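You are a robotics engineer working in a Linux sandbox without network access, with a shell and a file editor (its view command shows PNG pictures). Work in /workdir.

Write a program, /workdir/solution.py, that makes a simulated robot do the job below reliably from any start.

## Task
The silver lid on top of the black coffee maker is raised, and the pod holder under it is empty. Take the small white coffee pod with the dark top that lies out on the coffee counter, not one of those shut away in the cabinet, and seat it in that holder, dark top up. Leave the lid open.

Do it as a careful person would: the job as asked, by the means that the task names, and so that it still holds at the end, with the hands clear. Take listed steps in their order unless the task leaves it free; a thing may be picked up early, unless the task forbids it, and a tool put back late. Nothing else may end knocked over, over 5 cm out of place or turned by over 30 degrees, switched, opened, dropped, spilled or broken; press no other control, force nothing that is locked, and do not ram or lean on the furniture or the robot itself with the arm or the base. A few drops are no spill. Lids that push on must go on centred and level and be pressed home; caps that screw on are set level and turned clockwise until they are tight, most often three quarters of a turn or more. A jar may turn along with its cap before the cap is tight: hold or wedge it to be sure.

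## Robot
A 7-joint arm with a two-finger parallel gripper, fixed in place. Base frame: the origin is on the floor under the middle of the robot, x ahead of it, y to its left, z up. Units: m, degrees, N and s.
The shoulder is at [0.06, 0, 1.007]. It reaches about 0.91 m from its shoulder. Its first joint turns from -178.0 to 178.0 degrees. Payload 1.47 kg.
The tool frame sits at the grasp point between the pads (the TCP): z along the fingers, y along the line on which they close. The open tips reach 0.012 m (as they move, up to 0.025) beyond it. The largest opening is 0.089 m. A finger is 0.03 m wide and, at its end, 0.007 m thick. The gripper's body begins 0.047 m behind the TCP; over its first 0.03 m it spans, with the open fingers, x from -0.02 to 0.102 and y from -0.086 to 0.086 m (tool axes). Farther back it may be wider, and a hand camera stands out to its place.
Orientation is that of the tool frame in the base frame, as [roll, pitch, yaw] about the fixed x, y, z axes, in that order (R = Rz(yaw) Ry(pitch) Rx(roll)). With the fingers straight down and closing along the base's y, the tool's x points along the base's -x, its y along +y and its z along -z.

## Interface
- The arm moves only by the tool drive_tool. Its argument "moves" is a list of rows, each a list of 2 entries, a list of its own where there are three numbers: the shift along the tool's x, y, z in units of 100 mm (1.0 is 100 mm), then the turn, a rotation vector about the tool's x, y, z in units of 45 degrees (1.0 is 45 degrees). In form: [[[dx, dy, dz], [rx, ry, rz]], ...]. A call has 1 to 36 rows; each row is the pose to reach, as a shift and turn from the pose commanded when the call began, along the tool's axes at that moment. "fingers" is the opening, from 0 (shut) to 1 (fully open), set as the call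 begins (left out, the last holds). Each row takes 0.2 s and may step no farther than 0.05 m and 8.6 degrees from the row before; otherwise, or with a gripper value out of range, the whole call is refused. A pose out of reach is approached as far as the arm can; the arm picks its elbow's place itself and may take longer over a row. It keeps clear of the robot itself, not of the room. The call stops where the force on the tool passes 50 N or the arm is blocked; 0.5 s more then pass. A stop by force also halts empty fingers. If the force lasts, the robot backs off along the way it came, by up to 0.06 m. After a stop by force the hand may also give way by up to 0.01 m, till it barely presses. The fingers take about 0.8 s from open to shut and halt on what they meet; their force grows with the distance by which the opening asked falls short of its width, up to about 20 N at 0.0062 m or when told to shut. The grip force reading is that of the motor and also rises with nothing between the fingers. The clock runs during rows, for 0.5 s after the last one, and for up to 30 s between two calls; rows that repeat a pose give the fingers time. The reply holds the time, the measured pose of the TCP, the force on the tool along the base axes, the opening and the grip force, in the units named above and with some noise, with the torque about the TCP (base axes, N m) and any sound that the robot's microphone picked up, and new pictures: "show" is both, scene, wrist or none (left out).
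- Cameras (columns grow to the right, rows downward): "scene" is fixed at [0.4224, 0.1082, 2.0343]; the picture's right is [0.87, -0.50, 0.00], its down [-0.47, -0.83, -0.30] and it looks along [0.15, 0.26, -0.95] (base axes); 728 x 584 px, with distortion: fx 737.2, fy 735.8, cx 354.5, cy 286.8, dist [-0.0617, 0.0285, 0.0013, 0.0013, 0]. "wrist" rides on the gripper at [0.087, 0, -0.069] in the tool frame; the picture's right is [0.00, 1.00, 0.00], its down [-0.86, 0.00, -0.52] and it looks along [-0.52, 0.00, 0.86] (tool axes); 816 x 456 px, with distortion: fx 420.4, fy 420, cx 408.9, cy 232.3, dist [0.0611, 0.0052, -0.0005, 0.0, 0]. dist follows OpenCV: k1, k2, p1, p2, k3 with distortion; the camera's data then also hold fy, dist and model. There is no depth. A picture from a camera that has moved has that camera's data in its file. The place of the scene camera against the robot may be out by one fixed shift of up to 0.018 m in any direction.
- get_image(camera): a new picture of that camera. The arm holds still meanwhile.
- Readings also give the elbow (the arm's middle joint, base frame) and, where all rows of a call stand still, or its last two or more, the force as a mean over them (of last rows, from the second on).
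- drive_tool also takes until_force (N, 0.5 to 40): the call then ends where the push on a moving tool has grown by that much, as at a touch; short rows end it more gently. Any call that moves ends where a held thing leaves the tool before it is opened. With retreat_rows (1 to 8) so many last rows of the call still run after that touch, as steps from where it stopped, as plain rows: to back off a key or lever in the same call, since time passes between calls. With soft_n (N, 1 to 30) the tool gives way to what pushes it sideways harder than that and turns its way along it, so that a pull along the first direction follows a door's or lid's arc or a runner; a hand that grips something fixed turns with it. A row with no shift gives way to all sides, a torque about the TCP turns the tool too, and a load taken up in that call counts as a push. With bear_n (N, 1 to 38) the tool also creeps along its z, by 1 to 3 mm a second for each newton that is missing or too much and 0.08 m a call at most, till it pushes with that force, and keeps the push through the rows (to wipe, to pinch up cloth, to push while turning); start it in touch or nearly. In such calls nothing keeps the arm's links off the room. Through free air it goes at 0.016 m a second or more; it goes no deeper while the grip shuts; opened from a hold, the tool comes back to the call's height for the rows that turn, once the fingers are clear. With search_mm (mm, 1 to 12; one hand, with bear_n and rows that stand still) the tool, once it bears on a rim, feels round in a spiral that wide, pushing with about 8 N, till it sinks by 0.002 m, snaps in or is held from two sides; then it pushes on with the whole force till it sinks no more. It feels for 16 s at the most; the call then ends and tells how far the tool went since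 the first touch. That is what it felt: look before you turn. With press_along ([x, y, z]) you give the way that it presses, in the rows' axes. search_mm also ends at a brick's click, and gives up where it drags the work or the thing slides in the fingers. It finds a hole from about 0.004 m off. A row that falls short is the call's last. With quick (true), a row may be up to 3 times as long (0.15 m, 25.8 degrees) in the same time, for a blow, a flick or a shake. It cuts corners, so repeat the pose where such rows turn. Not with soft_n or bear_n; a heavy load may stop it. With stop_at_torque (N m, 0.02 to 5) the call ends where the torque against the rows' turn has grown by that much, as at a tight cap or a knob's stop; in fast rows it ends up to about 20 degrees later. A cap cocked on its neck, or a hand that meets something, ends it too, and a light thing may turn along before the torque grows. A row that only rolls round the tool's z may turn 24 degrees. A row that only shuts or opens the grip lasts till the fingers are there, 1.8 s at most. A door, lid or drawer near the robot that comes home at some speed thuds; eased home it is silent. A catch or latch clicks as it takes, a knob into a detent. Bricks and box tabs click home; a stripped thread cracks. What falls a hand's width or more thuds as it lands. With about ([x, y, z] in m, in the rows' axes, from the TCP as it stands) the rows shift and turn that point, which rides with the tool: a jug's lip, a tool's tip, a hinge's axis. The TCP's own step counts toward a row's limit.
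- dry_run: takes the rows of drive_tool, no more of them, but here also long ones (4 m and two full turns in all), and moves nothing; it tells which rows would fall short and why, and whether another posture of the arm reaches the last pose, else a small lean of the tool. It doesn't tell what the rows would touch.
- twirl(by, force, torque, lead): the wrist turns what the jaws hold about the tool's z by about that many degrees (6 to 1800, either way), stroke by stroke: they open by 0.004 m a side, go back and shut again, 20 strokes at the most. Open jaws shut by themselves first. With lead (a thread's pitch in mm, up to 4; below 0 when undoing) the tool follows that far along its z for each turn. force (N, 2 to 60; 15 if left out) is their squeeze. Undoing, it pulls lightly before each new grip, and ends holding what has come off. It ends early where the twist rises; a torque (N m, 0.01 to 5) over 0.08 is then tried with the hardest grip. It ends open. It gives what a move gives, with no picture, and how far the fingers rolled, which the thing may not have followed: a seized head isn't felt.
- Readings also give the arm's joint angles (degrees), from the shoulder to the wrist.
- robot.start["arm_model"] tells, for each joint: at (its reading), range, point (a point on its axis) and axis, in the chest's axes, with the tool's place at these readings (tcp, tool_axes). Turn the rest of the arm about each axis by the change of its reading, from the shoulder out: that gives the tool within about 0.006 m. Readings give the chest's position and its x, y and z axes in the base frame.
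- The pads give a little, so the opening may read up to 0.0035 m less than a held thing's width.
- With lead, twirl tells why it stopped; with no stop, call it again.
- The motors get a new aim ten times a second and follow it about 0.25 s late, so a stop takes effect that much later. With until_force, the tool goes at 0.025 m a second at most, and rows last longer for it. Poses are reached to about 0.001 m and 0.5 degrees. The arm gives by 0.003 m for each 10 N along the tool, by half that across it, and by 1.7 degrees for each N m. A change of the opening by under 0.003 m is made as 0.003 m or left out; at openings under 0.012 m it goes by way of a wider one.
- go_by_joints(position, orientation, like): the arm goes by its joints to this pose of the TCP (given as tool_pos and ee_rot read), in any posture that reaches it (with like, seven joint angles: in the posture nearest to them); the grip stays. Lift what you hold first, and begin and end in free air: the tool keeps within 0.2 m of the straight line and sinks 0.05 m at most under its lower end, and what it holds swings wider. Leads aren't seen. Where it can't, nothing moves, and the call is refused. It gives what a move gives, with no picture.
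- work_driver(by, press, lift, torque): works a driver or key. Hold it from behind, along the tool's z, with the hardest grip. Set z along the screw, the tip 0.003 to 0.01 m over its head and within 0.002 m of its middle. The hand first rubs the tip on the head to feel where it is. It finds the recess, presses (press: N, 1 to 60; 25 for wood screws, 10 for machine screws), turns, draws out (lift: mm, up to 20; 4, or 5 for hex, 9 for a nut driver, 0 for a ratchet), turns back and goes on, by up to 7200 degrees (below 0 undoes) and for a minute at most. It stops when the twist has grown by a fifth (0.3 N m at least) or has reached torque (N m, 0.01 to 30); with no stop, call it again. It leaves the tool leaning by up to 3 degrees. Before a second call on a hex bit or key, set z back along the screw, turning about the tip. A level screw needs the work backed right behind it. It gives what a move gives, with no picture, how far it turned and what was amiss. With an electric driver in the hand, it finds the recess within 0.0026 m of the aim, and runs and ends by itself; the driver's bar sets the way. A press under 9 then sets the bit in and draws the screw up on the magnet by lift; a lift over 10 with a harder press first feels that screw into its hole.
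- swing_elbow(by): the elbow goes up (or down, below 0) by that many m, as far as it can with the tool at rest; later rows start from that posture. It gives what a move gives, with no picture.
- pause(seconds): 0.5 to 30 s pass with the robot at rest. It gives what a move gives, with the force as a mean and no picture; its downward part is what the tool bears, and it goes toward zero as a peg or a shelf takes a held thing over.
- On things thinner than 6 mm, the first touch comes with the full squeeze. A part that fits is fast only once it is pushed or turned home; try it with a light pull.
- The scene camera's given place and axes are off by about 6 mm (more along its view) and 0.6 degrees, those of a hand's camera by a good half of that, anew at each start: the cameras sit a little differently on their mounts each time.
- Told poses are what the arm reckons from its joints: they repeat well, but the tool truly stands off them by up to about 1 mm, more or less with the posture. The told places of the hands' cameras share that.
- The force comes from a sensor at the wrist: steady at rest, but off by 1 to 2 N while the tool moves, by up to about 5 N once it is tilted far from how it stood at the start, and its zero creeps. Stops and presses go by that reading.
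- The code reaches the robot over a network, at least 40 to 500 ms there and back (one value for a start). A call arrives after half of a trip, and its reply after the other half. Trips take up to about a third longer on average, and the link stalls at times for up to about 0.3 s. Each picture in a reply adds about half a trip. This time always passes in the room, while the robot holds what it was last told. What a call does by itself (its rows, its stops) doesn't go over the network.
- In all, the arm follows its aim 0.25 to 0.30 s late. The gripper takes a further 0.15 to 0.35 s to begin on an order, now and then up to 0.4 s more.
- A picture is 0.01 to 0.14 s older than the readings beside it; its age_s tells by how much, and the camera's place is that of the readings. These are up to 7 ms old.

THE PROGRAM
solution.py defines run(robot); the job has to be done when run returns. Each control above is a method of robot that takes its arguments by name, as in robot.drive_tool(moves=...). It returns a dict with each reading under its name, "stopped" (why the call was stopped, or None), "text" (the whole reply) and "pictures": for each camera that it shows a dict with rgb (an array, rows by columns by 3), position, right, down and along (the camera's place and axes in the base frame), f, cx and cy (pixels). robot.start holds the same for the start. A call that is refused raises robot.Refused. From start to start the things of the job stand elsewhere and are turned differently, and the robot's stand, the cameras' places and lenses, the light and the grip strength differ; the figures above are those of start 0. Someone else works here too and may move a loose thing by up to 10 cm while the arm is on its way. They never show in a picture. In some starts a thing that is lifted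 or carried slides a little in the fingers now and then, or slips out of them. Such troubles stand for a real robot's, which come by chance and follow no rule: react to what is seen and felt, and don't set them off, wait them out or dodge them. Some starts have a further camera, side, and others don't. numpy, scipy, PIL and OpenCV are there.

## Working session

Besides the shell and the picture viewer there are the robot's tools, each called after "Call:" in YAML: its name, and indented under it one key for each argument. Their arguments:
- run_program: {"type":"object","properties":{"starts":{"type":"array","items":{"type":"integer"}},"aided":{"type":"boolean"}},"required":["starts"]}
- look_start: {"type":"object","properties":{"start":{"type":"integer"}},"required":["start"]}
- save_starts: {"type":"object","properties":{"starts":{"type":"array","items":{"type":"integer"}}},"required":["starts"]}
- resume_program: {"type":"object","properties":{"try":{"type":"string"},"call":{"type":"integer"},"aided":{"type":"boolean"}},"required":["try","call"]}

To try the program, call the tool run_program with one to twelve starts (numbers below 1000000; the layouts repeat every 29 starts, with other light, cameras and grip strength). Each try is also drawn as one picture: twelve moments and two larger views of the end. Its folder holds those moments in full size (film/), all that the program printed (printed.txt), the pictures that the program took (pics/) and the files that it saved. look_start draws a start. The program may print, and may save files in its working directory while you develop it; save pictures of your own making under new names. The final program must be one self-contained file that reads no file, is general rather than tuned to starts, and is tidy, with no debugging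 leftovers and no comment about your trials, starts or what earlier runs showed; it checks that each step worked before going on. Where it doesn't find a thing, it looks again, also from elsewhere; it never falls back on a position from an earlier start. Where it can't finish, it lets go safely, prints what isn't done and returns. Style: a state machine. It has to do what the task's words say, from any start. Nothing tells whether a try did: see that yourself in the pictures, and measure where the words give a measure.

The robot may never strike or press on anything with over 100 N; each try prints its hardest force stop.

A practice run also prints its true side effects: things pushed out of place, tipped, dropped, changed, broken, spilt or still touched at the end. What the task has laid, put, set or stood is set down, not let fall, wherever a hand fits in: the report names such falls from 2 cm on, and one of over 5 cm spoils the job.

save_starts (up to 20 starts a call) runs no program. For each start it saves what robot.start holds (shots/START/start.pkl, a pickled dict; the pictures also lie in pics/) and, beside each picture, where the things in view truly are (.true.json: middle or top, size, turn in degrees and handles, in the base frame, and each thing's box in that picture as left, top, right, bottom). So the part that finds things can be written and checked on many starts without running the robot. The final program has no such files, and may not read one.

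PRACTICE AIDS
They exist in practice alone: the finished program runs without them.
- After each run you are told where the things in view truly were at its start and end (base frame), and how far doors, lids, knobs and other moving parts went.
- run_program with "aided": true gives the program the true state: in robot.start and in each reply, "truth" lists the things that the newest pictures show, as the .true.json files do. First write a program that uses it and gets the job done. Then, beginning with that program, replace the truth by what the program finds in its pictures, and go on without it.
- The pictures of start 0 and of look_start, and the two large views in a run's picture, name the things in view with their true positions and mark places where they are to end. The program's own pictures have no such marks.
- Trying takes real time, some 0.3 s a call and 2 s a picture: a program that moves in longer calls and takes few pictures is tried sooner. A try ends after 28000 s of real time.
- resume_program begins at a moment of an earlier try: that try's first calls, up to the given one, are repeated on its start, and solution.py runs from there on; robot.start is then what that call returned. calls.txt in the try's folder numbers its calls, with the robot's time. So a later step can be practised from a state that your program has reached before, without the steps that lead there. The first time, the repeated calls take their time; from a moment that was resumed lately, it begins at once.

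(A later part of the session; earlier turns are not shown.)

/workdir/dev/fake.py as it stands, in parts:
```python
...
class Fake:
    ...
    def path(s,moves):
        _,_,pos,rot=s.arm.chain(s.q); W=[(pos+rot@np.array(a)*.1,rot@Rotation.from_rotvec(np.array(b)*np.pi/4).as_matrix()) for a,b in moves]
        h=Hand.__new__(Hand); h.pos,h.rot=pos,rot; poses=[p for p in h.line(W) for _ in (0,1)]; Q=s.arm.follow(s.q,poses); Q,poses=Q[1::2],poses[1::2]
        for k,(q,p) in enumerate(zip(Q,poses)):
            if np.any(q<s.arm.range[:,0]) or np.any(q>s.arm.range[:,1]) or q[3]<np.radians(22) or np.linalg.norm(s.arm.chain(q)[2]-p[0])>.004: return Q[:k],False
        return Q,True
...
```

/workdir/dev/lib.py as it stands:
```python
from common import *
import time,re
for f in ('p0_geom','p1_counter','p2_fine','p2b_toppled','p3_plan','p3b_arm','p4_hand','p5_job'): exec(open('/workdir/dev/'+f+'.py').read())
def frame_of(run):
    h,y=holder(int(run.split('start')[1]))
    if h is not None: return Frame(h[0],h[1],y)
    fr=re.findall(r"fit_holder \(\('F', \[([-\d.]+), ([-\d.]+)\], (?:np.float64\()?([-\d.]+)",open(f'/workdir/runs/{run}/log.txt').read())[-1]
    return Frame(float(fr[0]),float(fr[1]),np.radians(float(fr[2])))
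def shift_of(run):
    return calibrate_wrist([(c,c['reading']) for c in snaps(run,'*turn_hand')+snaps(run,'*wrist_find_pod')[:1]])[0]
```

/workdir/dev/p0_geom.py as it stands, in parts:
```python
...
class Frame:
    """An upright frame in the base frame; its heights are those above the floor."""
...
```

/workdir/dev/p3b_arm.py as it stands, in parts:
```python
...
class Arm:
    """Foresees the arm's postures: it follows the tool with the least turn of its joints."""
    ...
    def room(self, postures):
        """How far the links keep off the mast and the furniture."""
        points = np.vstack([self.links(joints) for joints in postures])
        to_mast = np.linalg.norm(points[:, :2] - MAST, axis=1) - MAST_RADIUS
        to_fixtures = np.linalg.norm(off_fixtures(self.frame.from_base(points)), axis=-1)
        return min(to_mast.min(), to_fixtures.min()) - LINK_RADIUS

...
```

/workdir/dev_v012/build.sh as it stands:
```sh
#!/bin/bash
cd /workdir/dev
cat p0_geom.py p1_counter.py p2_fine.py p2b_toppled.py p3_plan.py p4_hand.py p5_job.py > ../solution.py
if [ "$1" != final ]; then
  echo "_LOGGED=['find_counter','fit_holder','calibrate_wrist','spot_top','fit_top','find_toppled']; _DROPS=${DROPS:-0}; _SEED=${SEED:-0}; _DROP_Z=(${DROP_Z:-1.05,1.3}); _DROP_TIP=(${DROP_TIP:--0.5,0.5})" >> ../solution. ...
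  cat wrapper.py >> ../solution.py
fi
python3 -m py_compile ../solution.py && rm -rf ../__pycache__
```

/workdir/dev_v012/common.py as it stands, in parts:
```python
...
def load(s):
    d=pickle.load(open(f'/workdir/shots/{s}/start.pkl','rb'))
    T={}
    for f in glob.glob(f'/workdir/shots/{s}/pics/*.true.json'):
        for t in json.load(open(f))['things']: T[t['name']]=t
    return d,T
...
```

Call:
run_program:
  starts: [27,12,25,9]
  aided: true

```text
start 27: the program ran to its end; ended at 62 s after 36 calls; force stops 0; side effects: none; picture: runs/020_start27/film.png
truly, at the start (base frame, m): coffee pod middle [0.528, 0.165, 0.926], turned -64.0 degrees; pod holder top [0.652, 0.365, 1.2], turned -45.0 degrees; toothpick jar middle [0.311, 0.269, 0.953], turned -45.0 degrees; oven light switch middle [0.436, -0.021, 0.828], slid to -0.0 (shut 0.0, open 0.014); front left burner knob middle [0.486, -0.073, 0.838], turned to 0.0 degrees (shut 0.0, open 200.0); front left burner grate middle [0.656, -0.006, 0.932], turned -45.0 degrees
truly, at the end (base frame, m): coffee pod middle [0.652, 0.363, 1.216], turned -51.0 degrees; pod holder top [0.652, 0.365, 1.2], turned -45.0 degrees; coffee stop key middle [0.496, 0.411, 1.239], slid to -0.0 (shut 0.0, open 0.003); cup key middle [0.475, 0.432, 1.239], slid to -0.0 (shut 0.0, open 0.003); pot key middle [0.454, 0.454, 1.239], slid to -0.0 (shut 0.0, open 0.003); pod lid middle [0.691, 0.412, 1.323], turned to 85.0 degrees (shut 0.0, open 85.0); filter drawer middle [0.531, 0.457, 1.177], slid to 0.0 (shut 0.0, open 0.125); coffee maker middle [0.636, 0.46, 1.086], turned -45.0 degrees; coffee carafe middle [0.538, 0.462, 1.011], turned 55.0 degrees; water tank middle [0.77,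 0.431, 1.102], turned -45.0 degrees; toothpick jar middle [0.311, 0.269, 0.953], turned -45.0 degrees; house rules magnet middle [0.183, 0.453, 1.455], turned 45.0 degrees; mug middle [0.341, 0.447, 0.961], turned -70.0 degrees; coffee measure middle [0.499, 0.654, 1.136], turned -45.0 degrees
truly, parts that move: oven light switch slides from 0 (shut) to 14 (open) mm: -0 at the start, -0 to -0 on the way, -0 at the end; front left burner knob turns from 0 (shut) to 200 (open) degrees: 0 at the start, 0 to 0 on the way, 0 at the end; coffee stop key slides from 0 (shut) to 3 (open) mm: -0 at the start, -0 to -0 on the way, -0 at the end; cup key slides from 0 (shut) to 3 (open) mm: -0 at the start, -0 to -0 on the way, -0 at the end; pot key slides from 0 (shut) to 3 (open) mm: -0 at the start, -0 to -0 on the way, -0 at the end; filter drawer slides from 0 (shut) to 125 (open) mm: 0 at the start, 0 to 0 on the way, 0 at the end; pod lid turns from 0 (shut) to 85 (open) degrees: 85 at the start, 85 to 85 on the way, 85 at the end; oven timer dial turns from 0 (shut) to 270 (open) degrees: 0 at the start, 0 to 0 on the way, 0 at the end
The pod is seated in the holder, dark top up.
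{} 0 []

start 12: the program ran to its end; ended at 62 s after 36 calls; force stops 0; side effects: none; picture: runs/020_start12/film.png
truly, at the start (base frame, m): coffee pod middle [0.556, 0.186, 0.926], turned 40.0 degrees; pod holder top [0.723, 0.436, 1.2], turned -45.0 degrees; oven light switch middle [0.507, 0.05, 0.828], slid to -0.0 (shut 0.0, open 0.014)
truly, at the end (base frame, m): coffee pod middle [0.72, 0.435, 1.216], turned 30.0 degrees; pod holder top [0.723, 0.436, 1.2], turned -45.0 degrees; coffee stop key middle [0.567, 0.482, 1.239], slid to -0.0 (shut 0.0, open 0.003); cup key middle [0.546, 0.503, 1.239], slid to -0.0 (shut 0.0, open 0.003); pot key middle [0.524, 0.524, 1.239], slid to -0.0 (shut 0.0, open 0.003); pod lid middle [0.761, 0.483, 1.323], turned to 85.0 degrees (shut 0.0, open 85.0); filter drawer middle [0.601, 0.528, 1.177], slid to 0.0 (shut 0.0, open 0.125); coffee maker middle [0.706, 0.531, 1.086], turned -45.0 degrees; coffee carafe middle [0.609, 0.533, 1.011], turned 55.0 degrees; water tank middle [0.841, 0.501, 1.102], turned -45.0 degrees; toothpick jar middle [0.382, 0.339, 0.953], turned -45.0 degrees; house rules magnet middle [0.254, 0.524, 1.455], turned 45.0 degrees; mug middle [0.412, 0.518, 0.961], turned -70.0 degrees
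truly, parts that move: oven light switch slides from 0 (shut) to 14 (open) mm: -0 at the start, -0 to -0 on the way, -0 at the end; coffee stop key slides from 0 (shut) to 3 (open) mm: -0 at the start, -0 to -0 on the way, -0 at the end; cup key slides from 0 (shut) to 3 (open) mm: -0 at the start, -0 to -0 on the way, -0 at the end; pot key slides from 0 (shut) to 3 (open) mm: -0 at the start, -0 to -0 on the way, -0 at the end; filter drawer slides from 0 (shut) to 125 (open) mm: 0 at the start, 0 to 0 on the way, 0 at the end; pod lid turns from 0 (shut) to 85 (open) degrees: 85 at the start, 85 to 85 on the way, 85 at the end; oven timer dial turns from 0 (shut) to 270 (open) degrees: 0 at the start, 0 to 0 on the way, 0 at the end; front left burner knob turns from 0 (shut) to 200 (open) degrees: 0 at the start, 0 to 0 on the way, 0 at the end
The pod is seated in the holder, dark top up.
{} 0 []

start 25: the program ran to its end; ended at 53 s after 41 calls; force stops 0; side effects: none; picture: runs/020_start25/film.png
truly, at the start (base frame, m): coffee pod middle [0.099, 0.654, 0.926], turned -61.0 degrees; pod holder top [0.203, 0.819, 1.2], turned 0.0 degrees
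truly, at the end (base frame, m): coffee pod middle [0.204, 0.817, 1.216], turned -79.0 degrees; pod holder top [0.203, 0.819, 1.2], turned 0.0 degrees; coffee stop key middle [0.06, 0.742, 1.239], slid to -0.0 (shut 0.0, open 0.003); cup key middle [0.03, 0.742, 1.239], slid to -0.0 (shut 0.0, open 0.003); pot key middle [0.0, 0.742, 1.239], slid to -0.0 (shut 0.0, open 0.003); pod lid middle [0.197, 0.88, 1.323], turned to 85.0 degrees (shut 0.0, open 85.0); filter drawer middle [0.052, 0.798, 1.177], slid to 0.0 (shut 0.0, open 0.125); coffee maker middle [0.124, 0.875, 1.086], turned 0.0 degrees; coffee carafe middle [0.054, 0.807, 1.011], turned 100.0 degrees; water tank middle [0.24, 0.949, 1.102], turned 0.0 degrees; toothpick jar middle [0.03, 0.51, 0.953], turned 0.0 degrees; house rules magnet middle [-0.191, 0.55, 1.455], turned 90.0 degrees; mug middle [-0.075, 0.657, 0.961], turned -25.0 degrees; coffee measure middle [-0.11, 0.915, 1.136], turned 0.0 degrees
truly, parts that move: coffee stop key slides from 0 (shut) to 3 (open) mm: -0 at the start, -0 to -0 on the way, -0 at the end; cup key slides from 0 (shut) to 3 (open) mm: -0 at the start, -0 to -0 on the way, -0 at the end; pot key slides from 0 (shut) to 3 (open) mm: -0 at the start, -0 to -0 on the way, -0 at the end; filter drawer slides from 0 (shut) to 125 (open) mm: 0 at the start, 0 to 0 on the way, 0 at the end; pod lid turns from 0 (shut) to 85 (open) degrees: 85 at the start, 85 to 85 on the way, 85 at the end; oven timer dial turns from 0 (shut) to 270 (open) degrees: 0 at the start, 0 to 0 on the way, 0 at the end; oven light switch slides from 0 (shut) to 14 (open) mm: -0 at the start, -0 to -0 on the way, -0 at the end; front left burner knob turns from 0 (shut) to 200 (open) degrees: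 0 at the start, 0 to 0 on the way, 0 at the end
The pod is seated in the holder, dark top up.
{} 0 []

start 9: the program ran to its end; ended at 54 s after 38 calls; force stops 0; side effects: none; picture: runs/020_start9/film.png
truly, at the start (base frame, m): coffee pod middle [0.489, 0.141, 0.926], turned 26.0 degrees; toothpick jar middle [0.346, 0.233, 0.953], turned -45.0 degrees; oven light switch middle [0.471, -0.056, 0.828], slid to -0.0 (shut 0.0, open 0.014); front left burner knob middle [0.521, -0.108, 0.838], turned to 0.0 degrees (shut 0.0, open 200.0)
truly, at the end (base frame, m): coffee pod middle [0.686, 0.327, 1.216], turned 19.0 degrees; coffee stop key middle [0.531, 0.376, 1.239], slid to -0.0 (shut 0.0, open 0.003); cup key middle [0.51, 0.397, 1.239], slid to -0.0 (shut 0.0, open 0.003); pot key middle [0.489, 0.418, 1.239], slid to -0.0 (shut 0.0, open 0.003); pod lid middle [0.726, 0.377, 1.323], turned to 85.0 degrees (shut 0.0, open 85.0); filter drawer middle [0.566, 0.422, 1.177], slid to 0.0 (shut 0.0, open 0.125); coffee maker middle [0.671, 0.425, 1.086], turned -45.0 degrees; coffee carafe middle [0.574, 0.427, 1.011], turned 55.0 degrees; water tank middle [0.805, 0.395, 1.102], turned -45.0 degrees; toothpick jar middle [0.346, 0.233, 0.953], turned -45.0 degrees; house rules magnet middle [0.219, 0.418, 1.455], turned 45.0 degrees; mug middle [0.376, 0.412, 0.961], turned -70.0 degrees
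truly, parts that move: oven light switch slides from 0 (shut) to 14 (open) mm: -0 at the start, -0 to -0 on the way, -0 at the end; front left burner knob turns from 0 (shut) to 200 (open) degrees: 0 at the start, 0 to 0 on the way, 0 at the end; coffee stop key slides from 0 (shut) to 3 (open) mm: -0 at the start, -0 to -0 on the way, -0 at the end; cup key slides from 0 (shut) to 3 (open) mm: -0 at the start, -0 to -0 on the way, -0 at the end; pot key slides from 0 (shut) to 3 (open) mm: -0 at the start, -0 to -0 on the way, -0 at the end; filter drawer slides from 0 (shut) to 125 (open) mm: 0 at the start, 0 to 0 on the way, 0 at the end; pod lid turns from 0 (shut) to 85 (open) degrees: 85 at the start, 85 to 85 on the way, 85 at the end; oven timer dial turns from 0 (shut) to 270 (open) degrees: 0 at the start, 0 to 0 on the way, 0 at the end
The pod is seated in the holder, dark top up.
{} 0 []
```

```bash
cd /workdir/dev && cat > t_arm.py <<'E'
from lib import *
import sys,os
for d in sorted(sum([glob.glob(f'/workdir/runs/{r}_start*') for r in sys.argv[1:]],[])):
    if not os.path.exists(d+'/log.txt'): continue
    run=d.split('/')[-1]; A=Arm(load(0)[0]); t=open(d+'/log.txt').read(); st=''; out=[]
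    fr=re.findall(r"fit_holder \(\('F', \[([-\d.]+), ([-\d.]+)\], (?:np.float64\()?([-\d.]+)",t)[-1]; A.frame=Frame(float(fr[0]),float(fr[1]),np.radians(float(fr[2])))
    for l in t.split('\n'):
        if l.strip().isupper() and ' ' not in l.strip(): st=l.strip()
        m=re.search(r' q (\[[^\]]*\])',l)
        if m: out.append((round(1000*A.room([np.radians(eval(m.group(1)))])),st))
    print(run[4:],*min(out),'LEANT' if 'leant' in t else '',set(re.findall(r'##([a-z ]{6,40})',t)) or '',end='; ')
E
python3 t_arm.py 020; echo; grep -v "dry\|snap" ../runs/020_start27/log.txt | sed 's/ elb.*\]//; s/np.float64//g' | cut -c1-150
```

```text
start12 88 TURN_HAND  ; start25 79 FIND_POD  ; start27 54 TURN_HAND  ; start9 33 APPROACH  ; 
FIND_COUNTER
      find_counter ('F', [0.6544, 0.3552], (-44.6)) 0.8s
TURN_HAND
   1 t 8.7 [0.3863, 0.0459, 1.3171] [-179.9, 0.0, 1.3] F [0.1, 0.0, -0.2] gap 0.0888 0.0 q [-54, -12, 47, 62, 10, 126, -3] 
   2 t 10.3 [0.3876, 0.0452, 1.3174] [-179.9, -0.1, 24.1] F [0.0, 0.0, -0.3] gap 0.0888 0.0 q [-49, -10, 44, 61, 9, 126, -24] 
   3 t 11.9 [0.388, 0.045, 1.3176] [-179.9, 0.0, 24.1] F [0.1, 0.1, 0.2] gap 0.0888 0.0 q [-38, -9, 37, 61, 6, 125, -22] 
   4 t 13.5 [0.3883, 0.0447, 1.3174] [-179.9, 0.0, 24.0] F [-0.1, 0.1, -0.2] gap 0.0888 0.1 q [-4, -6, 10, 61, 2, 125, -18] 
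   5 t 15.7 [0.3937, 0.1488, 1.2997] [-180.0, -40.0, 24.1] F [0.1, -0.1, -0.1] gap 0.0888 0.1 q [-1, -43, 12, 113, 18, 70, -14] 
      calibrate_wrist ([0.0011, 0.0023, 0.0015], 0.7773) 0.2s
FIND_HOLDER
   7 t 18.3 [0.5185, 0.2302, 1.3309] [179.4, -68.0, 45.8] F [-0.5, -0.3, 0.2] gap 0.0888 0.0 q [20, -26, 1, 115, 45, 33, -49] 
      fit_holder (('F', [0.6497, 0.3648], (-44.8)), 1.0984) 0.1s
   9 t 21.1 [0.6008, 0.3142, 1.2909] [179.7, -68.0, 45.5] F [0.1, -0.2, 0.0] gap 0.0888 0.0 q [23, -6, 5, 103, 46, 22, -50] 
      fit_holder (('F', [0.6511, 0.3663], (-46.0)), 0.969) 0.0s
   12 t 24.3 [0.5169, 0.2477, 1.2991] [179.8, -68.0, 45.1] F [0.1, 0.1, 0.0] gap 0.0888 0.1 q [22, -26, 3, 120, 48, 27, -51] 
FIND_POD
   13 t 27.0 [0.4431, 0.0069, 1.1396] [-180.0, -57.4, 89.5] F [-0.2, -0.2, -0.4] gap 0.0888 0.0 q [30, -15, -53, 112, 42, 98, -111] 
      calibrate_wrist ([0.001, 0.0024, 0.0014], 0.6121) 0.3s
      fit_top ([0.5292, 0.1731, 0.9308], [0.0155, 0.0108, 0.9998]) 0.0s
      find_standing (('Pod', [0.526, 0.1662, 0.9265], 0, 0), 1.0) 0.1s
      fit_top None 0.0s
      find_standing (None, 0.0) 0.1s
      fit_top None 0.0s
      find_standing (None, 0.0) 0.1s
   15 t 29.8 [0.4431, 0.0072, 1.1394] [179.9, -57.3, 89.6] F [-0.2, -0.3, -0.3] gap 0.0888 0.1 q [9, -10, -35, 112, 46, 102, -114] 
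   grasp [54.0, -230.0] lean 0  by -3 34 sq
APPROACH
   17 t 32.6 [0.4878, 0.1311, 1.1144] [-179.5, -56.3, 41.6] F [-0.3, -0.2, -0.2] gap 0.0888 0.0 q [6, -36, 3, 145, 60, 34, -74] 
      calibrate_wrist ([0.001, 0.0024, 0.0011], 0.5948) 0.3s
      fit_top ([0.5283, 0.1685, 0.932], [0.0042, -0.0117, 0.9999]) 0.0s
      find_standing (('Pod', [0.5265, 0.1668, 0.9265], 0, 0), 1.0) 0.1s
   19 t 35.6 [0.5132, 0.1543, 0.9996] [-179.5, -56.4, 41.7] F [0.0, -0.2, -0.1] gap 0.0699 0.0 q [17, -19, 0, 146, 92, 21, -107] 
      fit_top ([0.5272, 0.167, 0.9405], [0.0062, -0.0077, 1.0]) 0.0s
      find_standing (('Pod', [0.5269, 0.1667, 0.9265], 0, 0), 1.0) 0.1s
   21 t 38.8 [0.5217, 0.1628, 0.9534] [-179.5, -56.3, 41.6] F [0.1, -0.4, 0.2] gap 0.0699 0.1 q [16, -11, 1, 144, 108, 22, -124] 
      fit_top ([0.5274, 0.1667, 0.9421], [0.023, 0.0068, 0.9997]) 0.0s
      find_standing (('Pod', [0.5273, 0.1666, 0.9265], 0, 0), 0.9305) 0.1s
GRIP
   23 t 40.6 [0.5224, 0.1629, 0.9531] [-179.8, -56.0, 41.8] F [0.0, -0.3, -0.3] gap 0.0699 0.0 q [16, -11, 1, 144, 108, 22, -123] 
   24 t 43.0 [0.5225, 0.1626, 0.9534] [-179.8, -56.0, 41.8] F [0.1, -0.4, -0.1] gap 0.0476 18.3 q [16, -11, 1, 144, 108, 22, -123] 
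   25 t 44.6 [0.513, 0.1525, 0.9986] [-179.8, -56.0, 41.8] F [-0.2, -0.2, -0.3] gap 0.0476 17.6 q [16, -19, 0, 146, 92, 21, -106] 
CARRY
   26 t 47.9 [0.5165, 0.2468, 1.3007] [179.7, -55.9, 44.7] F [0.0, -0.4, -0.2] gap 0.0476 18.1 q [5, -23, 13, 110, 37, 44, -40] 
      fit_top ([0.5212, 0.2517, 1.2897], [0.0434, 0.0098, 0.999]) 0.0s
      fit_holder (('F', [0.6509, 0.3663], (-45.9)), 0.9816) 0.0s
   held ([-0.0053, -0.0002, 0.0117], [0.8491, 0.0242, -0.5276]) ('F', [0.6509, 0.3663], (-45.5))
INSERT
   28 t 51.3 [0.6454, 0.3617, 1.2875] [-179.8, -58.0, 44.5] F [0.0, -0.1, -0.4] gap 0.0476 18.4 q [9, 10, 22, 82, 17, 34, -24] 
      fit_top ([0.6504, 0.3665, 1.2772], [0.009, -0.0194, 0.9998]) 0.0s
   30 t 52.7 [0.6461, 0.3619, 1.2878] [-179.8, -58.0, 44.5] F [0.2, 0.0, -0.3] gap 0.0476 17.4 q [9, 10, 22, 82, 17, 34, -24] 
   31 t 55.3 [0.6464, 0.3614, 1.2621] [-179.8, -58.0, 44.5] F [0.1, -0.2, -0.2] gap 0.0476 18.5 q [9, 9, 23, 87, 19, 30, -27] 
   32 t 57.2 [0.6464, 0.3614, 1.2622] [-179.8, -58.0, 44.5] F [0.1, -0.1, 0.1] gap 0.0564 0.1 q [9, 9, 23, 87, 19, 30, -27] 
   33 t 58.7 [0.6459, 0.361, 1.288] [-179.8, -58.0, 44.5] F [0.3, -0.1, -0.1] gap 0.0564 0.1 q [9, 10, 22, 82, 17, 34, -24] 
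   held ([-0.0053, -0.0002, 0.0117], [0.8491, 0.0242, -0.5276]) ('F', [0.6509, 0.3663], (-45.5))
VERIFY
   34 t 60.1 [0.6069, 0.3238, 1.3104] [179.4, -68.4, 44.9] F [0.3, 0.4, 0.0] gap 0.0564 0.1 q [5, -4, 23, 99, 43, 23, -46] 
      fit_top ([0.652, 0.3653, 1.2296], [0.0139, 0.0005, 0.9999]) 0.0s
   36 t 62.1 [0.5158, 0.247, 1.2986] [179.8, -68.2, 44.5] F [0.4, 0.0, -0.1] gap 0.0564 0.1 q [5, -27, 15, 119, 58, 32, -57] 
SEQ ['find_counter', 'turn_hand', 'find_holder', 'find_pod', 'approach', 'grip', 'carry', 'insert', 'verify']
```

```bash
cd /workdir/dev && ls && cat build.sh && wc -l p*.py && cat p0_geom.py
```

```text
build.sh
common.py
ed.py
exp1.py
exp2.py
exp3.py
fake.py
fingers.py
kin.py
lib.py
lib0.py
p0_geom.py
p1_counter.py
p2_fine.py
p2b_old.txt
p2b_toppled.py
p3_plan.py
p3b_arm.py
p4_hand.py
p5_job.py
summ.py
t_again.py
t_arm.py
t_balls.py
t_bay.py
t_case.py
t_clutter.py
t_clutter2.py
t_col.py
t_counter.py
t_cover.py
t_false.py
t_fine.py
t_ik.py
t_log.py
t_mast.py
t_open.py
t_rand.py
t_show.py
t_sim.py
t_top.py
t_top2.py
t_turn.py
wrapper.py
#!/bin/bash
cd /workdir/dev
cat p0_geom.py p1_counter.py p2_fine.py p2b_toppled.py p3_plan.py p3b_arm.py p4_hand.py p5_job.py > ../solution.py
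if [ "$1" != final ]; then
  echo "_LOGGED=['find_counter','fit_holder','calibrate_wrist','find_standing','fit_top','find_toppled']; _DROPS=${DROPS:-0}; _SEED=${SEED:-0}; _DROP_Z=(${DROP_Z:-1.05,1.3}); _DROP_TIP=(${DROP_TIP:--0.5,0.5})" >> ../solution.py
  cat wrapper.py >> ../solution.py
fi
python3 -m py_compile ../solution.py && rm -rf ../__pycache__
  135 p0_geom.py
   99 p1_counter.py
  127 p2_fine.py
  102 p2b_toppled.py
  228 p3_plan.py
   80 p3b_arm.py
   68 p4_hand.py
  373 p5_job.py
 1212 total
import collections
import contextlib
import enum
import itertools

import cv2
import numpy as np
from scipy import ndimage, optimize
from scipy.spatial.transform import Rotation

UP = np.array([0.0, 0.0, 1.0])


def unit(v):
    return v / np.linalg.norm(v, axis=-1, keepdims=True)


def level(heading):
    """The horizontal direction with this heading."""
    return np.array([np.cos(heading), np.sin(heading), 0.0])


def wrap(angle):
    return (angle + np.pi) % (2 * np.pi) - np.pi


def bearing(start, end):
    return np.arctan2(end[1] - start[1], end[0] - start[0])


def turn_between(a, b):
    return Rotation.from_matrix(a.T @ b).as_rotvec()


def line(start, waypoints, step=0.035):
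    """Poses in short steps along straight lines from a pose through the waypoints."""
    poses, (pos, rot) = [], start
    for next_pos, next_rot in waypoints:
        turn = turn_between(rot, next_rot)
        count = max(np.linalg.norm(next_pos - pos) / step, np.linalg.norm(turn) / np.radians(6), 1)
        for share in np.linspace(0, 1, int(np.ceil(count)) + 1)[1:]:
            poses.append((pos + share * (next_pos - pos), rot @ Rotation.from_rotvec(share * turn).as_matrix()))
        pos, rot = next_pos, next_rot
    return poses


def lattice(*axes):
    return np.stack(np.meshgrid(*axes, indexing="ij"), -1)


def steps(span, step):
    n = int(round(span / step))
    return np.arange(-n, n + 1) * step


def tool_pose(reading):
    turn = Rotation.from_euler("xyz", reading["ee_rot"], degrees=True)
    return np.array(reading["tool_pos"], float), turn.as_matrix()


class Frame:
    """An upright frame in the base frame; its heights are those above the floor."""

    def __init__(self, x, y, yaw):
        self.origin = np.array([x, y, 0.0])
        self.yaw = yaw
        self.inward = yaw + np.pi / 2
        self.axes = np.stack([level(yaw), level(self.inward), UP])

    def to_base(self, points):
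        return np.asarray(points, float) @ self.axes + self.origin

    def from_base(self, points):
        return (np.asarray(points, float) - self.origin) @ self.axes.T


class View:
    """A picture with its camera model; shift corrects the camera's place along its own axes."""

    def __init__(self, picture, shift=(0.0, 0.0, 0.0)):
        self.rgb = np.asarray(picture["rgb"], np.float32)
        self.axes = unit(np.array([picture[k] for k in ("right", "down", "along")], float))
        self.origin = np.array(picture["position"], float) + np.asarray(shift) @ self.axes
        self.focal = np.array([picture["f"], picture.get("fy") or picture["f"]])
        self.centre = np.array([picture["cx"], picture["cy"]])
        self.dist = np.zeros(5) if picture.get("dist") is None else np.array(picture["dist"], float)

    def project(self, points):
        """Pixels of base-frame points; those behind the camera land far outside."""
        local = (points - self.origin) @ self.axes.T
        depth = np.maximum(local[..., 2], 1e-3)
        x, y = local[..., 0] / depth, local[..., 1] / depth
        r2 = np.minimum(x * x + y * y, 4.0)
        k1, k2, p1, p2, k3 = self.dist
        gain = 1 + r2 * (k1 + r2 * (k2 + r2 * k3))
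        bent = np.stack([x * gain + 2 * p1 * x * y + p2 * (r2 + 2 * x * x),
                         y * gain + 2 * p2 * x * y + p1 * (r2 + 2 * y * y)], -1)
        return np.where(local[..., 2:] > 1e-3, bent * self.focal + self.centre, -1e4)

    def shows(self, points):
        pixels = self.project(points)
        rows, cols = self.rgb.shape[:2]
        return np.all((pixels >= 1) & (pixels <= [cols - 2, rows - 2]), axis=-1)

    def sample(self, image, points, outside=0.0):
        """Values of a one-channel image where the points appear."""
        pixels = self.project(points)
        flat = pixels.reshape(-1, 2).T[::-1]
        values = ndimage.map_coordinates(image, flat, order=1, cval=outside)
        return values.reshape(pixels.shape[:-1])

    def pick(self, image, points):
        """Like sample, but from the nearest pixels of an image with any channels; NaN outside it."""
        col, row = np.moveaxis(np.rint(self.project(points)).astype(int), -1, 0)
        inside = (col >= 0) & (col < image.shape[1]) & (row >= 0) & (row < image.shape[0])
        values = image[row * inside, col * inside]
        values[~inside] = np.nan
        return values

    def smooth(self, sigma):
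        return cv2.GaussianBlur(self.rgb, (0, 0), sigma)


def ramp(value, low, high):
    return np.clip((value - low) / (high - low), 0, 1)


def climb(score, start, span, step, rounds=4):
    """Coarse-to-fine grid search; score takes rows of parameters and the round's number."""
    best, span, step = (np.array(v, float) for v in (start, span, step))
    for k in range(rounds):
        grid = best + lattice(*map(steps, span, step)).reshape(-1, len(best))
        values = score(grid, k)
        best, span, step = grid[np.argmax(values)], step * (span > 0), step / 2
    return best, float(values.max())
```

```bash
cd /workdir/dev && cat p4_hand.py p5_job.py
```

```text
class Hand:
    """Moves the tool through poses given in the base frame."""

    def __init__(self, robot):
        self.robot, self.arm = robot, Arm(robot.start)
        self.reading = robot.start
        self.pos, self.rot = tool_pose(robot.start)

    @property
    def gap(self):
        return self.reading["finger_gap"]

    @property
    def joints(self):
        return np.radians(self.reading["joint angles"])

    def note(self, reading, aimed_rot):
        """Take a reply in; the aimed orientation is steadier than the read one while both agree."""
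        self.reading = reading
        self.pos, rot = tool_pose(reading)
        error = turn_between(aimed_rot, rot)
        agrees = np.linalg.norm(error) < np.radians(1.0)
        self.rot = aimed_rot @ Rotation.from_rotvec(0.2 * error).as_matrix() if agrees else rot

    def rows(self, poses):
        return [[(self.rot.T @ (pos - self.pos) / 0.1).tolist(),
                 (turn_between(self.rot, rot) / np.radians(45)).tolist()] for pos, rot in poses]

    def line(self, waypoints, step=0.035):
        return line((self.pos, self.rot), waypoints, step)

    def move(self, *waypoints, step=0.035, **options):
        """Go through the waypoints in straight lines; tells whether nothing stopped the tool."""
        poses = self.line(waypoints, step)
        for first in range(0, len(poses), 36):
            part = poses[first:first + 36]
            self.note(self.robot.drive_tool(moves=self.rows(part), **options), part[-1][1])
            if self.reading["stopped"] or np.linalg.norm(self.pos - part[-1][0]) > 0.008:
                return False
        return True

    def reaches(self, *waypoints):
        return "would fall short" not in self.robot.dry_run(moves=self.rows(waypoints))["text"]

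    def set_gap(self, gap):
        still = [[[0, 0, 0], [0, 0, 0]]] * 4
        self.note(self.robot.drive_tool(moves=still, fingers=min(gap / FULL_GAP, 1.0)), self.rot)

    def take_posture(self, joints):
        """Go over to the posture nearest to this one that has the tool where it is; only in free air."""
        with contextlib.suppress(self.robot.Refused):
            place = {"position": self.reading["tool_pos"], "orientation": self.reading["ee_rot"]}
            self.note(self.robot.go_by_joints(**place, like=np.degrees(joints).tolist()), self.rot)

    def plan(self, *waypoints):
        return self.arm.plan(self.joints, self.line(waypoints, 0.05))

    def prepare(self, *waypoints):
        """Swing the elbow, in short stages, to suit the way ahead; tells whether the arm can go that way."""
        swing = self.plan(*waypoints)
        for joints in (swing or [])[::-3][::-1]:
            self.take_posture(joints)
        return swing is not None

    def picture(self, camera="wrist"):
        return self.robot.get_image(camera=camera)["pictures"][camera]


class State(enum.Enum):
    FIND_COUNTER = enum.auto()
    TURN_HAND = enum.auto()
    FIND_HOLDER = enum.auto()
    FIND_POD = enum.auto()
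    APPROACH = enum.auto()
    GRIP = enum.auto()
    SET_DOWN = enum.auto()
    CARRY = enum.auto()
    INSERT = enum.auto()
    VERIFY = enum.auto()
    PUT_BACK = enum.auto()
    BACK_OFF = enum.auto()
    GIVE_UP = enum.auto()
    DONE = enum.auto()


# Places of the hand in the machine's frame.
HOME = (-0.04, -0.33, 1.30)
BEFORE_HOLDER = (-0.01, -0.18, 1.30)
NEAR_HOLDER = (0.0, -0.07, 1.29)
HOLDER_VIEWS = ((0.0, -0.19, 1.33), (0.03, -0.15, 1.34), (-0.03, -0.22, 1.36))
SEATED_VIEWS = ((0.0, -0.06, 1.31), (0.02, -0.09, 1.31), (0.0, -0.04, 1.33))
POD_VIEWS = (((0.11, -0.40, 1.14), 45, 33, WORKTOPS),  # with heading, tilt and the surfaces to search
             ((0.05, -0.23, 1.11), 0, 18, WORKTOPS),
             ((0.10, -0.28, 1.18), 75, 45, WORKTOPS),
             ((-0.06, -0.33, 1.20), 0, 45, WORKTOPS),
             ((0.05, -0.33, 1.22), -20, 50, WORKTOPS),
             ((0.0, -0.11, 1.34), 0, 22, (DECK,)))
LOOKOUTS = ((0.0, 0.0, 0.12), (-0.04, 0.10, 0.15), (-0.04, -0.10, 0.15))  # shifts from where the hand starts

LOOK_TILT = np.radians(22)
MIN_TILT = np.radians(16)
HOVER = 0.026
SEATED_Z = 1.233
TOUCH = 3.0
MAX_VISITS = 20


class Job:
    """The state machine; the method named after a state carries it out and returns the next state."""

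    def __init__(self, robot):
        self.robot, self.hand = robot, Hand(robot)
        self.shoulder = self.hand.arm.shoulder
        self.finger_shots = [(robot.start["pictures"]["wrist"], robot.start)]
        self.shift = np.zeros(3)
        self.visits = collections.Counter()
        self.tried = []
        self.frame = self.holder_picture = self.holder_tilt = None
        self.clutter = self.grasp = self.target = self.way_on = self.stance = self.held = None
        self.trouble = "it could not be stood up for a grip that suits the holder"

    def run(self):
        state = State.FIND_COUNTER
        while state is not State.DONE:
            self.visits[state] += 1
            if self.visits[state] > MAX_VISITS and state is not State.BACK_OFF:
                state = State.GIVE_UP
            try:
                state = getattr(self, state.name.lower())()
            except self.robot.Refused as refusal:
                self.trouble = f"a call was refused ({refusal})"
                state = State.DONE if state is State.GIVE_UP else State.GIVE_UP

    def fail(self, trouble, state):
        self.trouble = trouble
        return state

    def turn_of(self, state, options):
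        """Another of the options at each visit of a state."""
        return options[(self.visits[state] - 1) % len(options)]

    def pose(self, place, heading=0.0, tilt=LOOK_TILT):
        return self.frame.to_base(place), hand_rotation(self.frame.inward + heading, tilt)

    def look(self, calibrate=False):
        """A new wrist view; with the fingers fully open over the counter it also calibrates the camera."""
        picture = self.hand.picture()
        if calibrate:
            self.finger_shots = self.finger_shots[-3:] + [(picture, self.hand.reading)]
            shift, quality = calibrate_wrist(self.finger_shots)
            if quality > 0.25:
                self.shift = shift
        return View(picture, self.shift)

    def fit_holder(self, picture, span):
        """Centre the frame on the holder, if the picture shows it."""
        frame, quality = fit_holder(View(picture, self.shift), self.frame, span)
        if quality > 0.7:
            self.frame = Frame(*frame.origin[:2], self.frame.yaw + wrap(frame.yaw - self.frame.yaw) / 3)
        return quality > 0.7

    def box_round(self, point, radius):
        x, y, _ = self.frame.from_base(point)
        return x - radius, x + radius, y - radius, y + radius

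    def top_near(self, view, point, radius):
        """Centre and axis of the pod's top about a point, or None."""
        spot, score = spot_top(view, self.frame, self.box_round(point, radius), point[2])
        top = fit_top(view, spot) if score > 0.1 else None
        return top if top and np.linalg.norm(top[0] - point) < radius + 0.012 else None

    def pod_on(self, view, surfaces):
        """The pod on one of the surfaces, or None."""
        for find, least in ((find_standing, 0.5), (find_toppled, 0.85)):
            pod, score = max((find(view, self.frame, surface) for surface in surfaces), key=lambda found: found[1])
            if score > least:
                return pod
        return None

    def pod_again(self, view, pod, leeway):
        """The pod as it is seen now, if it has stayed where it was."""
        if pod.upright:
            seen, score = find_standing(view, self.frame, Surface(self.box_round(pod.centre, leeway), pod.ground))
        else:
            seen, score = Matcher(view).fit([*pod.centre[:2], pod.heading], pod.ground, pod.on_side, leeway)
        stayed = score > (0.1 if pod.upright else 0.6) and np.linalg.norm(seen.centre - pod.centre) < leeway
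        return seen if stayed else None

    def holding(self):
        return bool(self.grasp) and self.hand.gap > self.grasp.gap + 0.002 and self.hand.reading["grasp_force"] > 3

    def pod_in_hand(self):
        """Centre and axis of the held pod's top in tool axes, or None."""
        hand = self.hand
        top = self.top_near(self.look(), hand.pos + hand.rot @ self.held[0], 0.01)
        return top and (hand.rot.T @ (top[0] - hand.pos), hand.rot.T @ top[1])

    def seat(self, tilt):
        """Roughly where the hand is when it seats the pod, and a little beyond."""
        rot = hand_rotation(self.frame.inward, tilt)
        return self.frame.to_base([0, 0.012, DECK_Z + GRIP_DEPTH]) - rot @ grip_point(tilt), rot

    def find_counter(self):
        """Find the counter in the fixed cameras; failing that, move the hand aside and look with its camera too."""
        pictures = self.robot.start["pictures"]
        if self.visits[State.FIND_COUNTER] == 1:
            views = [View(picture) for camera, picture in pictures.items() if camera != "wrist"]
        else:
            pos, rot = tool_pose(self.robot.start)
            self.hand.move((pos + self.turn_of(State.FIND_COUNTER, LOOKOUTS), rot))
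            views = [View(self.hand.picture(camera)) for camera in pictures]
        self.frame = self.hand.arm.frame = find_counter(views)
        return State.TURN_HAND if self.frame else self.fail("the coffee counter was not found", State.FIND_COUNTER)

    def turn_hand(self):
        """Stretch up, which draws the elbow in, and roll the hand so that its camera is on top at the machine."""
        hand, home = self.hand, self.frame.to_base(HOME)
        outward, heading = bearing(self.shoulder, home), np.arctan2(hand.rot[1, 0], hand.rot[0, 0])
        roll = (outward - heading) % (2 * np.pi) - 2 * np.pi * (hand.joints[6] < 0)
        high = self.shoulder + 0.33 * level(outward / 3) + 0.31 * UP
        rolled = hand.move(*[(high, hand_rotation(heading + share * roll, np.pi / 2)) for share in np.linspace(0, 1, 4)],
                           fingers=1.0)
        pose = home, hand_rotation(outward, np.radians(50))
        hand.prepare(pose, self.pose(BEFORE_HOLDER), self.pose(NEAR_HOLDER))
        if not (rolled and hand.move(pose)):
            return self.fail("the hand could not be turned to the machine", State.GIVE_UP)
        frame, quality = fit_counter(self.look(calibrate=True), self.frame)
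        if quality > 0.45:
            self.frame = frame
        return State.FIND_HOLDER

    def find_holder(self):
        hand = self.hand
        hand.move(self.pose(self.turn_of(State.FIND_HOLDER, HOLDER_VIEWS)))
        if not self.fit_holder(hand.picture(), 0.036):
            return self.fail("the pod holder was not found", State.FIND_HOLDER)
        hand.move(self.pose(NEAR_HOLDER))
        self.holder_picture = hand.picture()
        if not self.fit_holder(self.holder_picture, 0.006):
            return self.fail("the pod holder was not found from near by", State.FIND_HOLDER)
        self.holder_tilt = self.steepest_tilt()
        hand.move(self.pose(BEFORE_HOLDER))
        return State.FIND_POD if self.holder_tilt else self.fail("the pod holder is out of reach", State.GIVE_UP)

    def steepest_tilt(self):
        """The steepest tilt of the hand at which the arm reaches the holder with some length to spare."""
        for tilt in np.radians([34, 31, 28, 25, 22, 19, 16, 13]):
            seat, rot = self.seat(tilt)
            if self.hand.reaches((seat + HOVER * UP, rot), (seat, rot)):
                return tilt
        return None

    def straighten_wrist(self):
        """Turn the forearm over, well away from all things, so that the wrist is no longer bent backwards."""
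        hand, outward = self.hand, bearing(self.shoulder, self.frame.to_base(HOME))
        home = self.pose(HOME, outward - self.frame.inward, np.radians(10))
        if hand.prepare(home) and hand.move(home) and hand.joints[5] < 0:
            hand.take_posture([outward, *np.radians([-25, 0, 120, 0, 15, 0])])

    def find_pod(self):
        """Look from one place after another till the pod is seen and the hand has a way to it."""
        views, pod = [], None
        if self.hand.joints[5] < 0:
            self.straighten_wrist()
        for place, heading, tilt, surfaces in POD_VIEWS:
            pose = self.pose(place, *np.radians([heading, tilt]))
            if not self.hand.prepare(pose):
                continue
            self.hand.move(pose, fingers=1.0)
            views.append(self.look(calibrate=not views))
            pod = pod or self.pod_on(views[-1], surfaces)
            if pod:
                self.clutter = Clutter(views, self.frame, pod)
                if self.choose_grasp(pod):
                    return State.APPROACH
        return self.fail("the hand has no way to the pod" if pod else "the pod was not found", State.GIVE_UP)

    def plans(self, pod):
        """Grasps that suit the holder, then grasps with a stance in which to set the pod down better."""
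        if pod.upright:
            tilts = np.arange(max(self.holder_tilt, MIN_TILT), MIN_TILT - 0.001, -np.radians(3))
            rated = rated_grasps(pod, tilts, self.clutter, self.shoulder)
            yield from ranked((merit + 0.015 * grasp.tilt, (grasp, None)) for merit, grasp in rated)
        yield from rank_regrasps(pod, self.clutter, self.shoulder)

    def ways_on(self, grasp, target):
        """Ways, the lowest first, that take the lifted pod before the holder or over where it is to be set down."""
        lifted = grasp.pose(LOW)
        if target:
            leave, enter, end = grasp.exit(self.shoulder), target.entry(self.shoulder), target.pose(LOW)
            turns = [(lifted[0], rot) for _, rot in leave[1:] + enter[:-1]]
            return self.clutter.clear_ways(lifted, turns + [end], leave + enter + [end])
        end = self.pose(BEFORE_HOLDER, tilt=grasp.tilt)
        under = np.array([*end[0][:2], lifted[0][2]]), grasp.rot
        return self.clutter.clear_ways(lifted, [under, end], [end], [grasp.pose(HIGH), end])

    def choose_grasp(self, pod):
        """Take the first plan that has not been tried in vain and that the arm can go; tells whether there is one."""
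        hand, barred = self.hand, list(self.tried)
        for grasp, target in self.plans(pod):
            if any(stance.like(other) for stance in (grasp, target or grasp) for other in barred):
                continue
            way_in = grasp.entry(self.shoulder) + [grasp.pose(), grasp.pose(LOW)]
            way_out = [target.pose(), *target.exit(self.shoulder)] if target else [self.pose(NEAR_HOLDER, 0, grasp.tilt)]
            for way_on in self.ways_on(grasp, target):
                if hand.prepare(*way_in, *way_on, *way_out) and hand.reaches(*way_in, *way_on, way_out[0]):
                    self.grasp, self.stance, self.target, self.way_on = grasp, grasp, target, way_on
                    return True
            barred.append(target if target and hand.plan(*way_in) is not None and hand.reaches(*way_in) else grasp)
        return False

    def approach(self):
        """Come down on the pod in stages, looking at each whether it is still there."""
        hand = self.hand
        for height, leeway, options in ((HIGH, 0.012, {}),
                                        (LOW, 0.006, {"step": 0.02, "fingers": APPROACH_GAP / FULL_GAP}),
                                        (0.0, 0.005, {"step": 0.005, "until_force": TOUCH})):
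            way = self.grasp.entry(self.shoulder) if height == HIGH else [self.grasp.pose(height)]
            if not hand.move(*way, **options):
                self.tried.append(self.grasp)
                return self.fail("the hand did not get to the pod", State.BACK_OFF)
            if self.grasp.pod.upright or height > 0:
                pod = self.pod_again(self.look(calibrate=height == HIGH), self.grasp.pod, leeway)
                if not pod:
                    self.tried.append(self.grasp)
                    return self.fail("the pod was no longer seen in its place", State.BACK_OFF)
                self.grasp = self.stance = self.grasp.on(pod)
        return State.GRIP

    def grip(self):
        hand, grasp = self.hand, self.grasp
        hand.move(grasp.pose(), until_force=TOUCH)
        hand.set_gap(grasp.gap)
        if not self.holding():
            self.tried.append(grasp)
            return self.fail("the fingers missed the pod", State.BACK_OFF)
        hand.move(grasp.pose(LOW), step=0.015)
        if not self.holding():
            return self.fail("the pod slipped out of the fingers", State.BACK_OFF)
        return State.SET_DOWN if self.target else State.CARRY

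    def set_down(self):
        """Turn the pod and set it down in the open, to take it anew."""
        if not self.hand.move(*self.way_on, step=0.02):
            self.tried += [self.target] * self.holding()
            return self.fail("the pod could not be turned", State.PUT_BACK if self.holding() else State.BACK_OFF)
        self.stance = self.target
        if self.target.tilt == self.grasp.tilt:
            self.tried.append(self.target)
        return State.PUT_BACK

    def carry(self):
        """Bring the pod up before the machine, where the counter is all round under it."""
        hand, grasp = self.hand, self.grasp
        self.held = grip_point(grasp.tilt), grasp.rot.T @ UP
        arrived = hand.move(*self.way_on)
        if arrived:
            hand.prepare(self.seat(grasp.tilt))
        if not self.holding():
            return self.fail("the pod slipped out of the fingers", State.BACK_OFF)
        held = arrived and self.pod_in_hand()
        if not held:
            return self.fail("the pod could not be carried to the holder", State.PUT_BACK)
        self.held = held
        self.fit_holder(self.holder_picture, 0.006)
        return State.INSERT

    def insert(self):
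        """Lower the pod into the holder till the fingertips are on the deck, and only then let go."""
        hand = self.hand
        centre, axis = self.held
        tilt = np.clip(np.arctan2(-axis[2], axis[0]), np.radians(12), self.holder_tilt)
        rot = hand_rotation(self.frame.inward, tilt)
        seat = self.frame.origin - rot @ centre
        seat[2] = DECK_Z + tip_drop(rot) + 0.001
        hover = seat + HOVER * UP
        if (rot @ axis)[2] < np.cos(np.radians(20)):
            return self.fail("the pod has turned in the fingers", State.PUT_BACK)
        arrived = hand.move((hover + 0.008 * UP - 0.04 * level(self.frame.inward), rot), (hover, rot), step=0.02)
        held = arrived and self.pod_in_hand()
        if held:
            seat[:2] = (self.frame.origin - rot @ held[0])[:2]
            if hand.move((seat + HOVER * UP, rot)):
                hand.move((seat, rot), step=0.003, until_force=TOUCH)
            if self.holding() and np.linalg.norm(hand.pos - seat) < 0.003:
                hand.set_gap(RELEASE_GAP)
                hand.move((hover, rot), step=0.01)
                return State.VERIFY
        above = np.array([*hand.pos[:2], hover[2] + 0.02])
        hand.move((above, hand.rot), (above - 0.12 * level(self.frame.inward), hand.rot), step=0.015)
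        if not self.holding():
            return self.fail("the pod slipped out of the fingers", State.VERIFY)
        self.holder_picture = None
        return self.fail("the pod did not go into the holder", State.PUT_BACK)

    def verify(self):
        """See that the pod's top lies level in the middle of the holder, and take the hand clear."""
        hand, seated = self.hand, False
        for place in SEATED_VIEWS:
            hand.move(self.pose(place))
            top = self.top_near(self.look(), self.frame.to_base([0, 0, SEATED_Z]), 0.006)
            seated = bool(top) and top[1][2] > np.cos(np.radians(6)) and abs(top[0][2] - SEATED_Z) < 0.008
            if seated:
                break
        hand.move(self.pose(BEFORE_HOLDER))
        if not seated:
            return self.fail("the pod is not seen to sit level in the holder", State.FIND_POD)
        print("The pod is seated in the holder, dark top up.")
        return State.DONE

    def put_back(self):
        """Lower the pod onto the counter."""
        hand, stance = self.hand, self.stance
        ways = self.clutter.clear_ways((hand.pos, hand.rot), [stance.pose(LOW)], [stance.pose(HIGH), stance.pose(LOW)])
        hand.move(*ways[0], step=0.025)
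        hand.move(stance.pose(), step=0.004, until_force=TOUCH)
        return State.BACK_OFF

    def back_off(self):
        """Open the fingers and take the hand up out of the way."""
        hand = self.hand
        hand.set_gap(APPROACH_GAP)
        top = self.stance.pose(HIGH)[0]
        way = top - self.stance.pos
        if hand.pos[2] < top[2]:
            hand.move((hand.pos + way * (top[2] - hand.pos[2]) / way[2], hand.rot), step=0.02)
        hand.move(*[(hand.pos, rot) for _, rot in self.stance.exit(self.shoulder)[1:]])
        return State.FIND_POD if self.holder_picture else State.FIND_HOLDER

    def give_up(self):
        print(f"Not done: the pod is not seated in the holder, because {self.trouble}.")
        if self.holding():
            self.put_back()
            self.back_off()
        return State.DONE


def run(robot):
    Job(robot).run()
```

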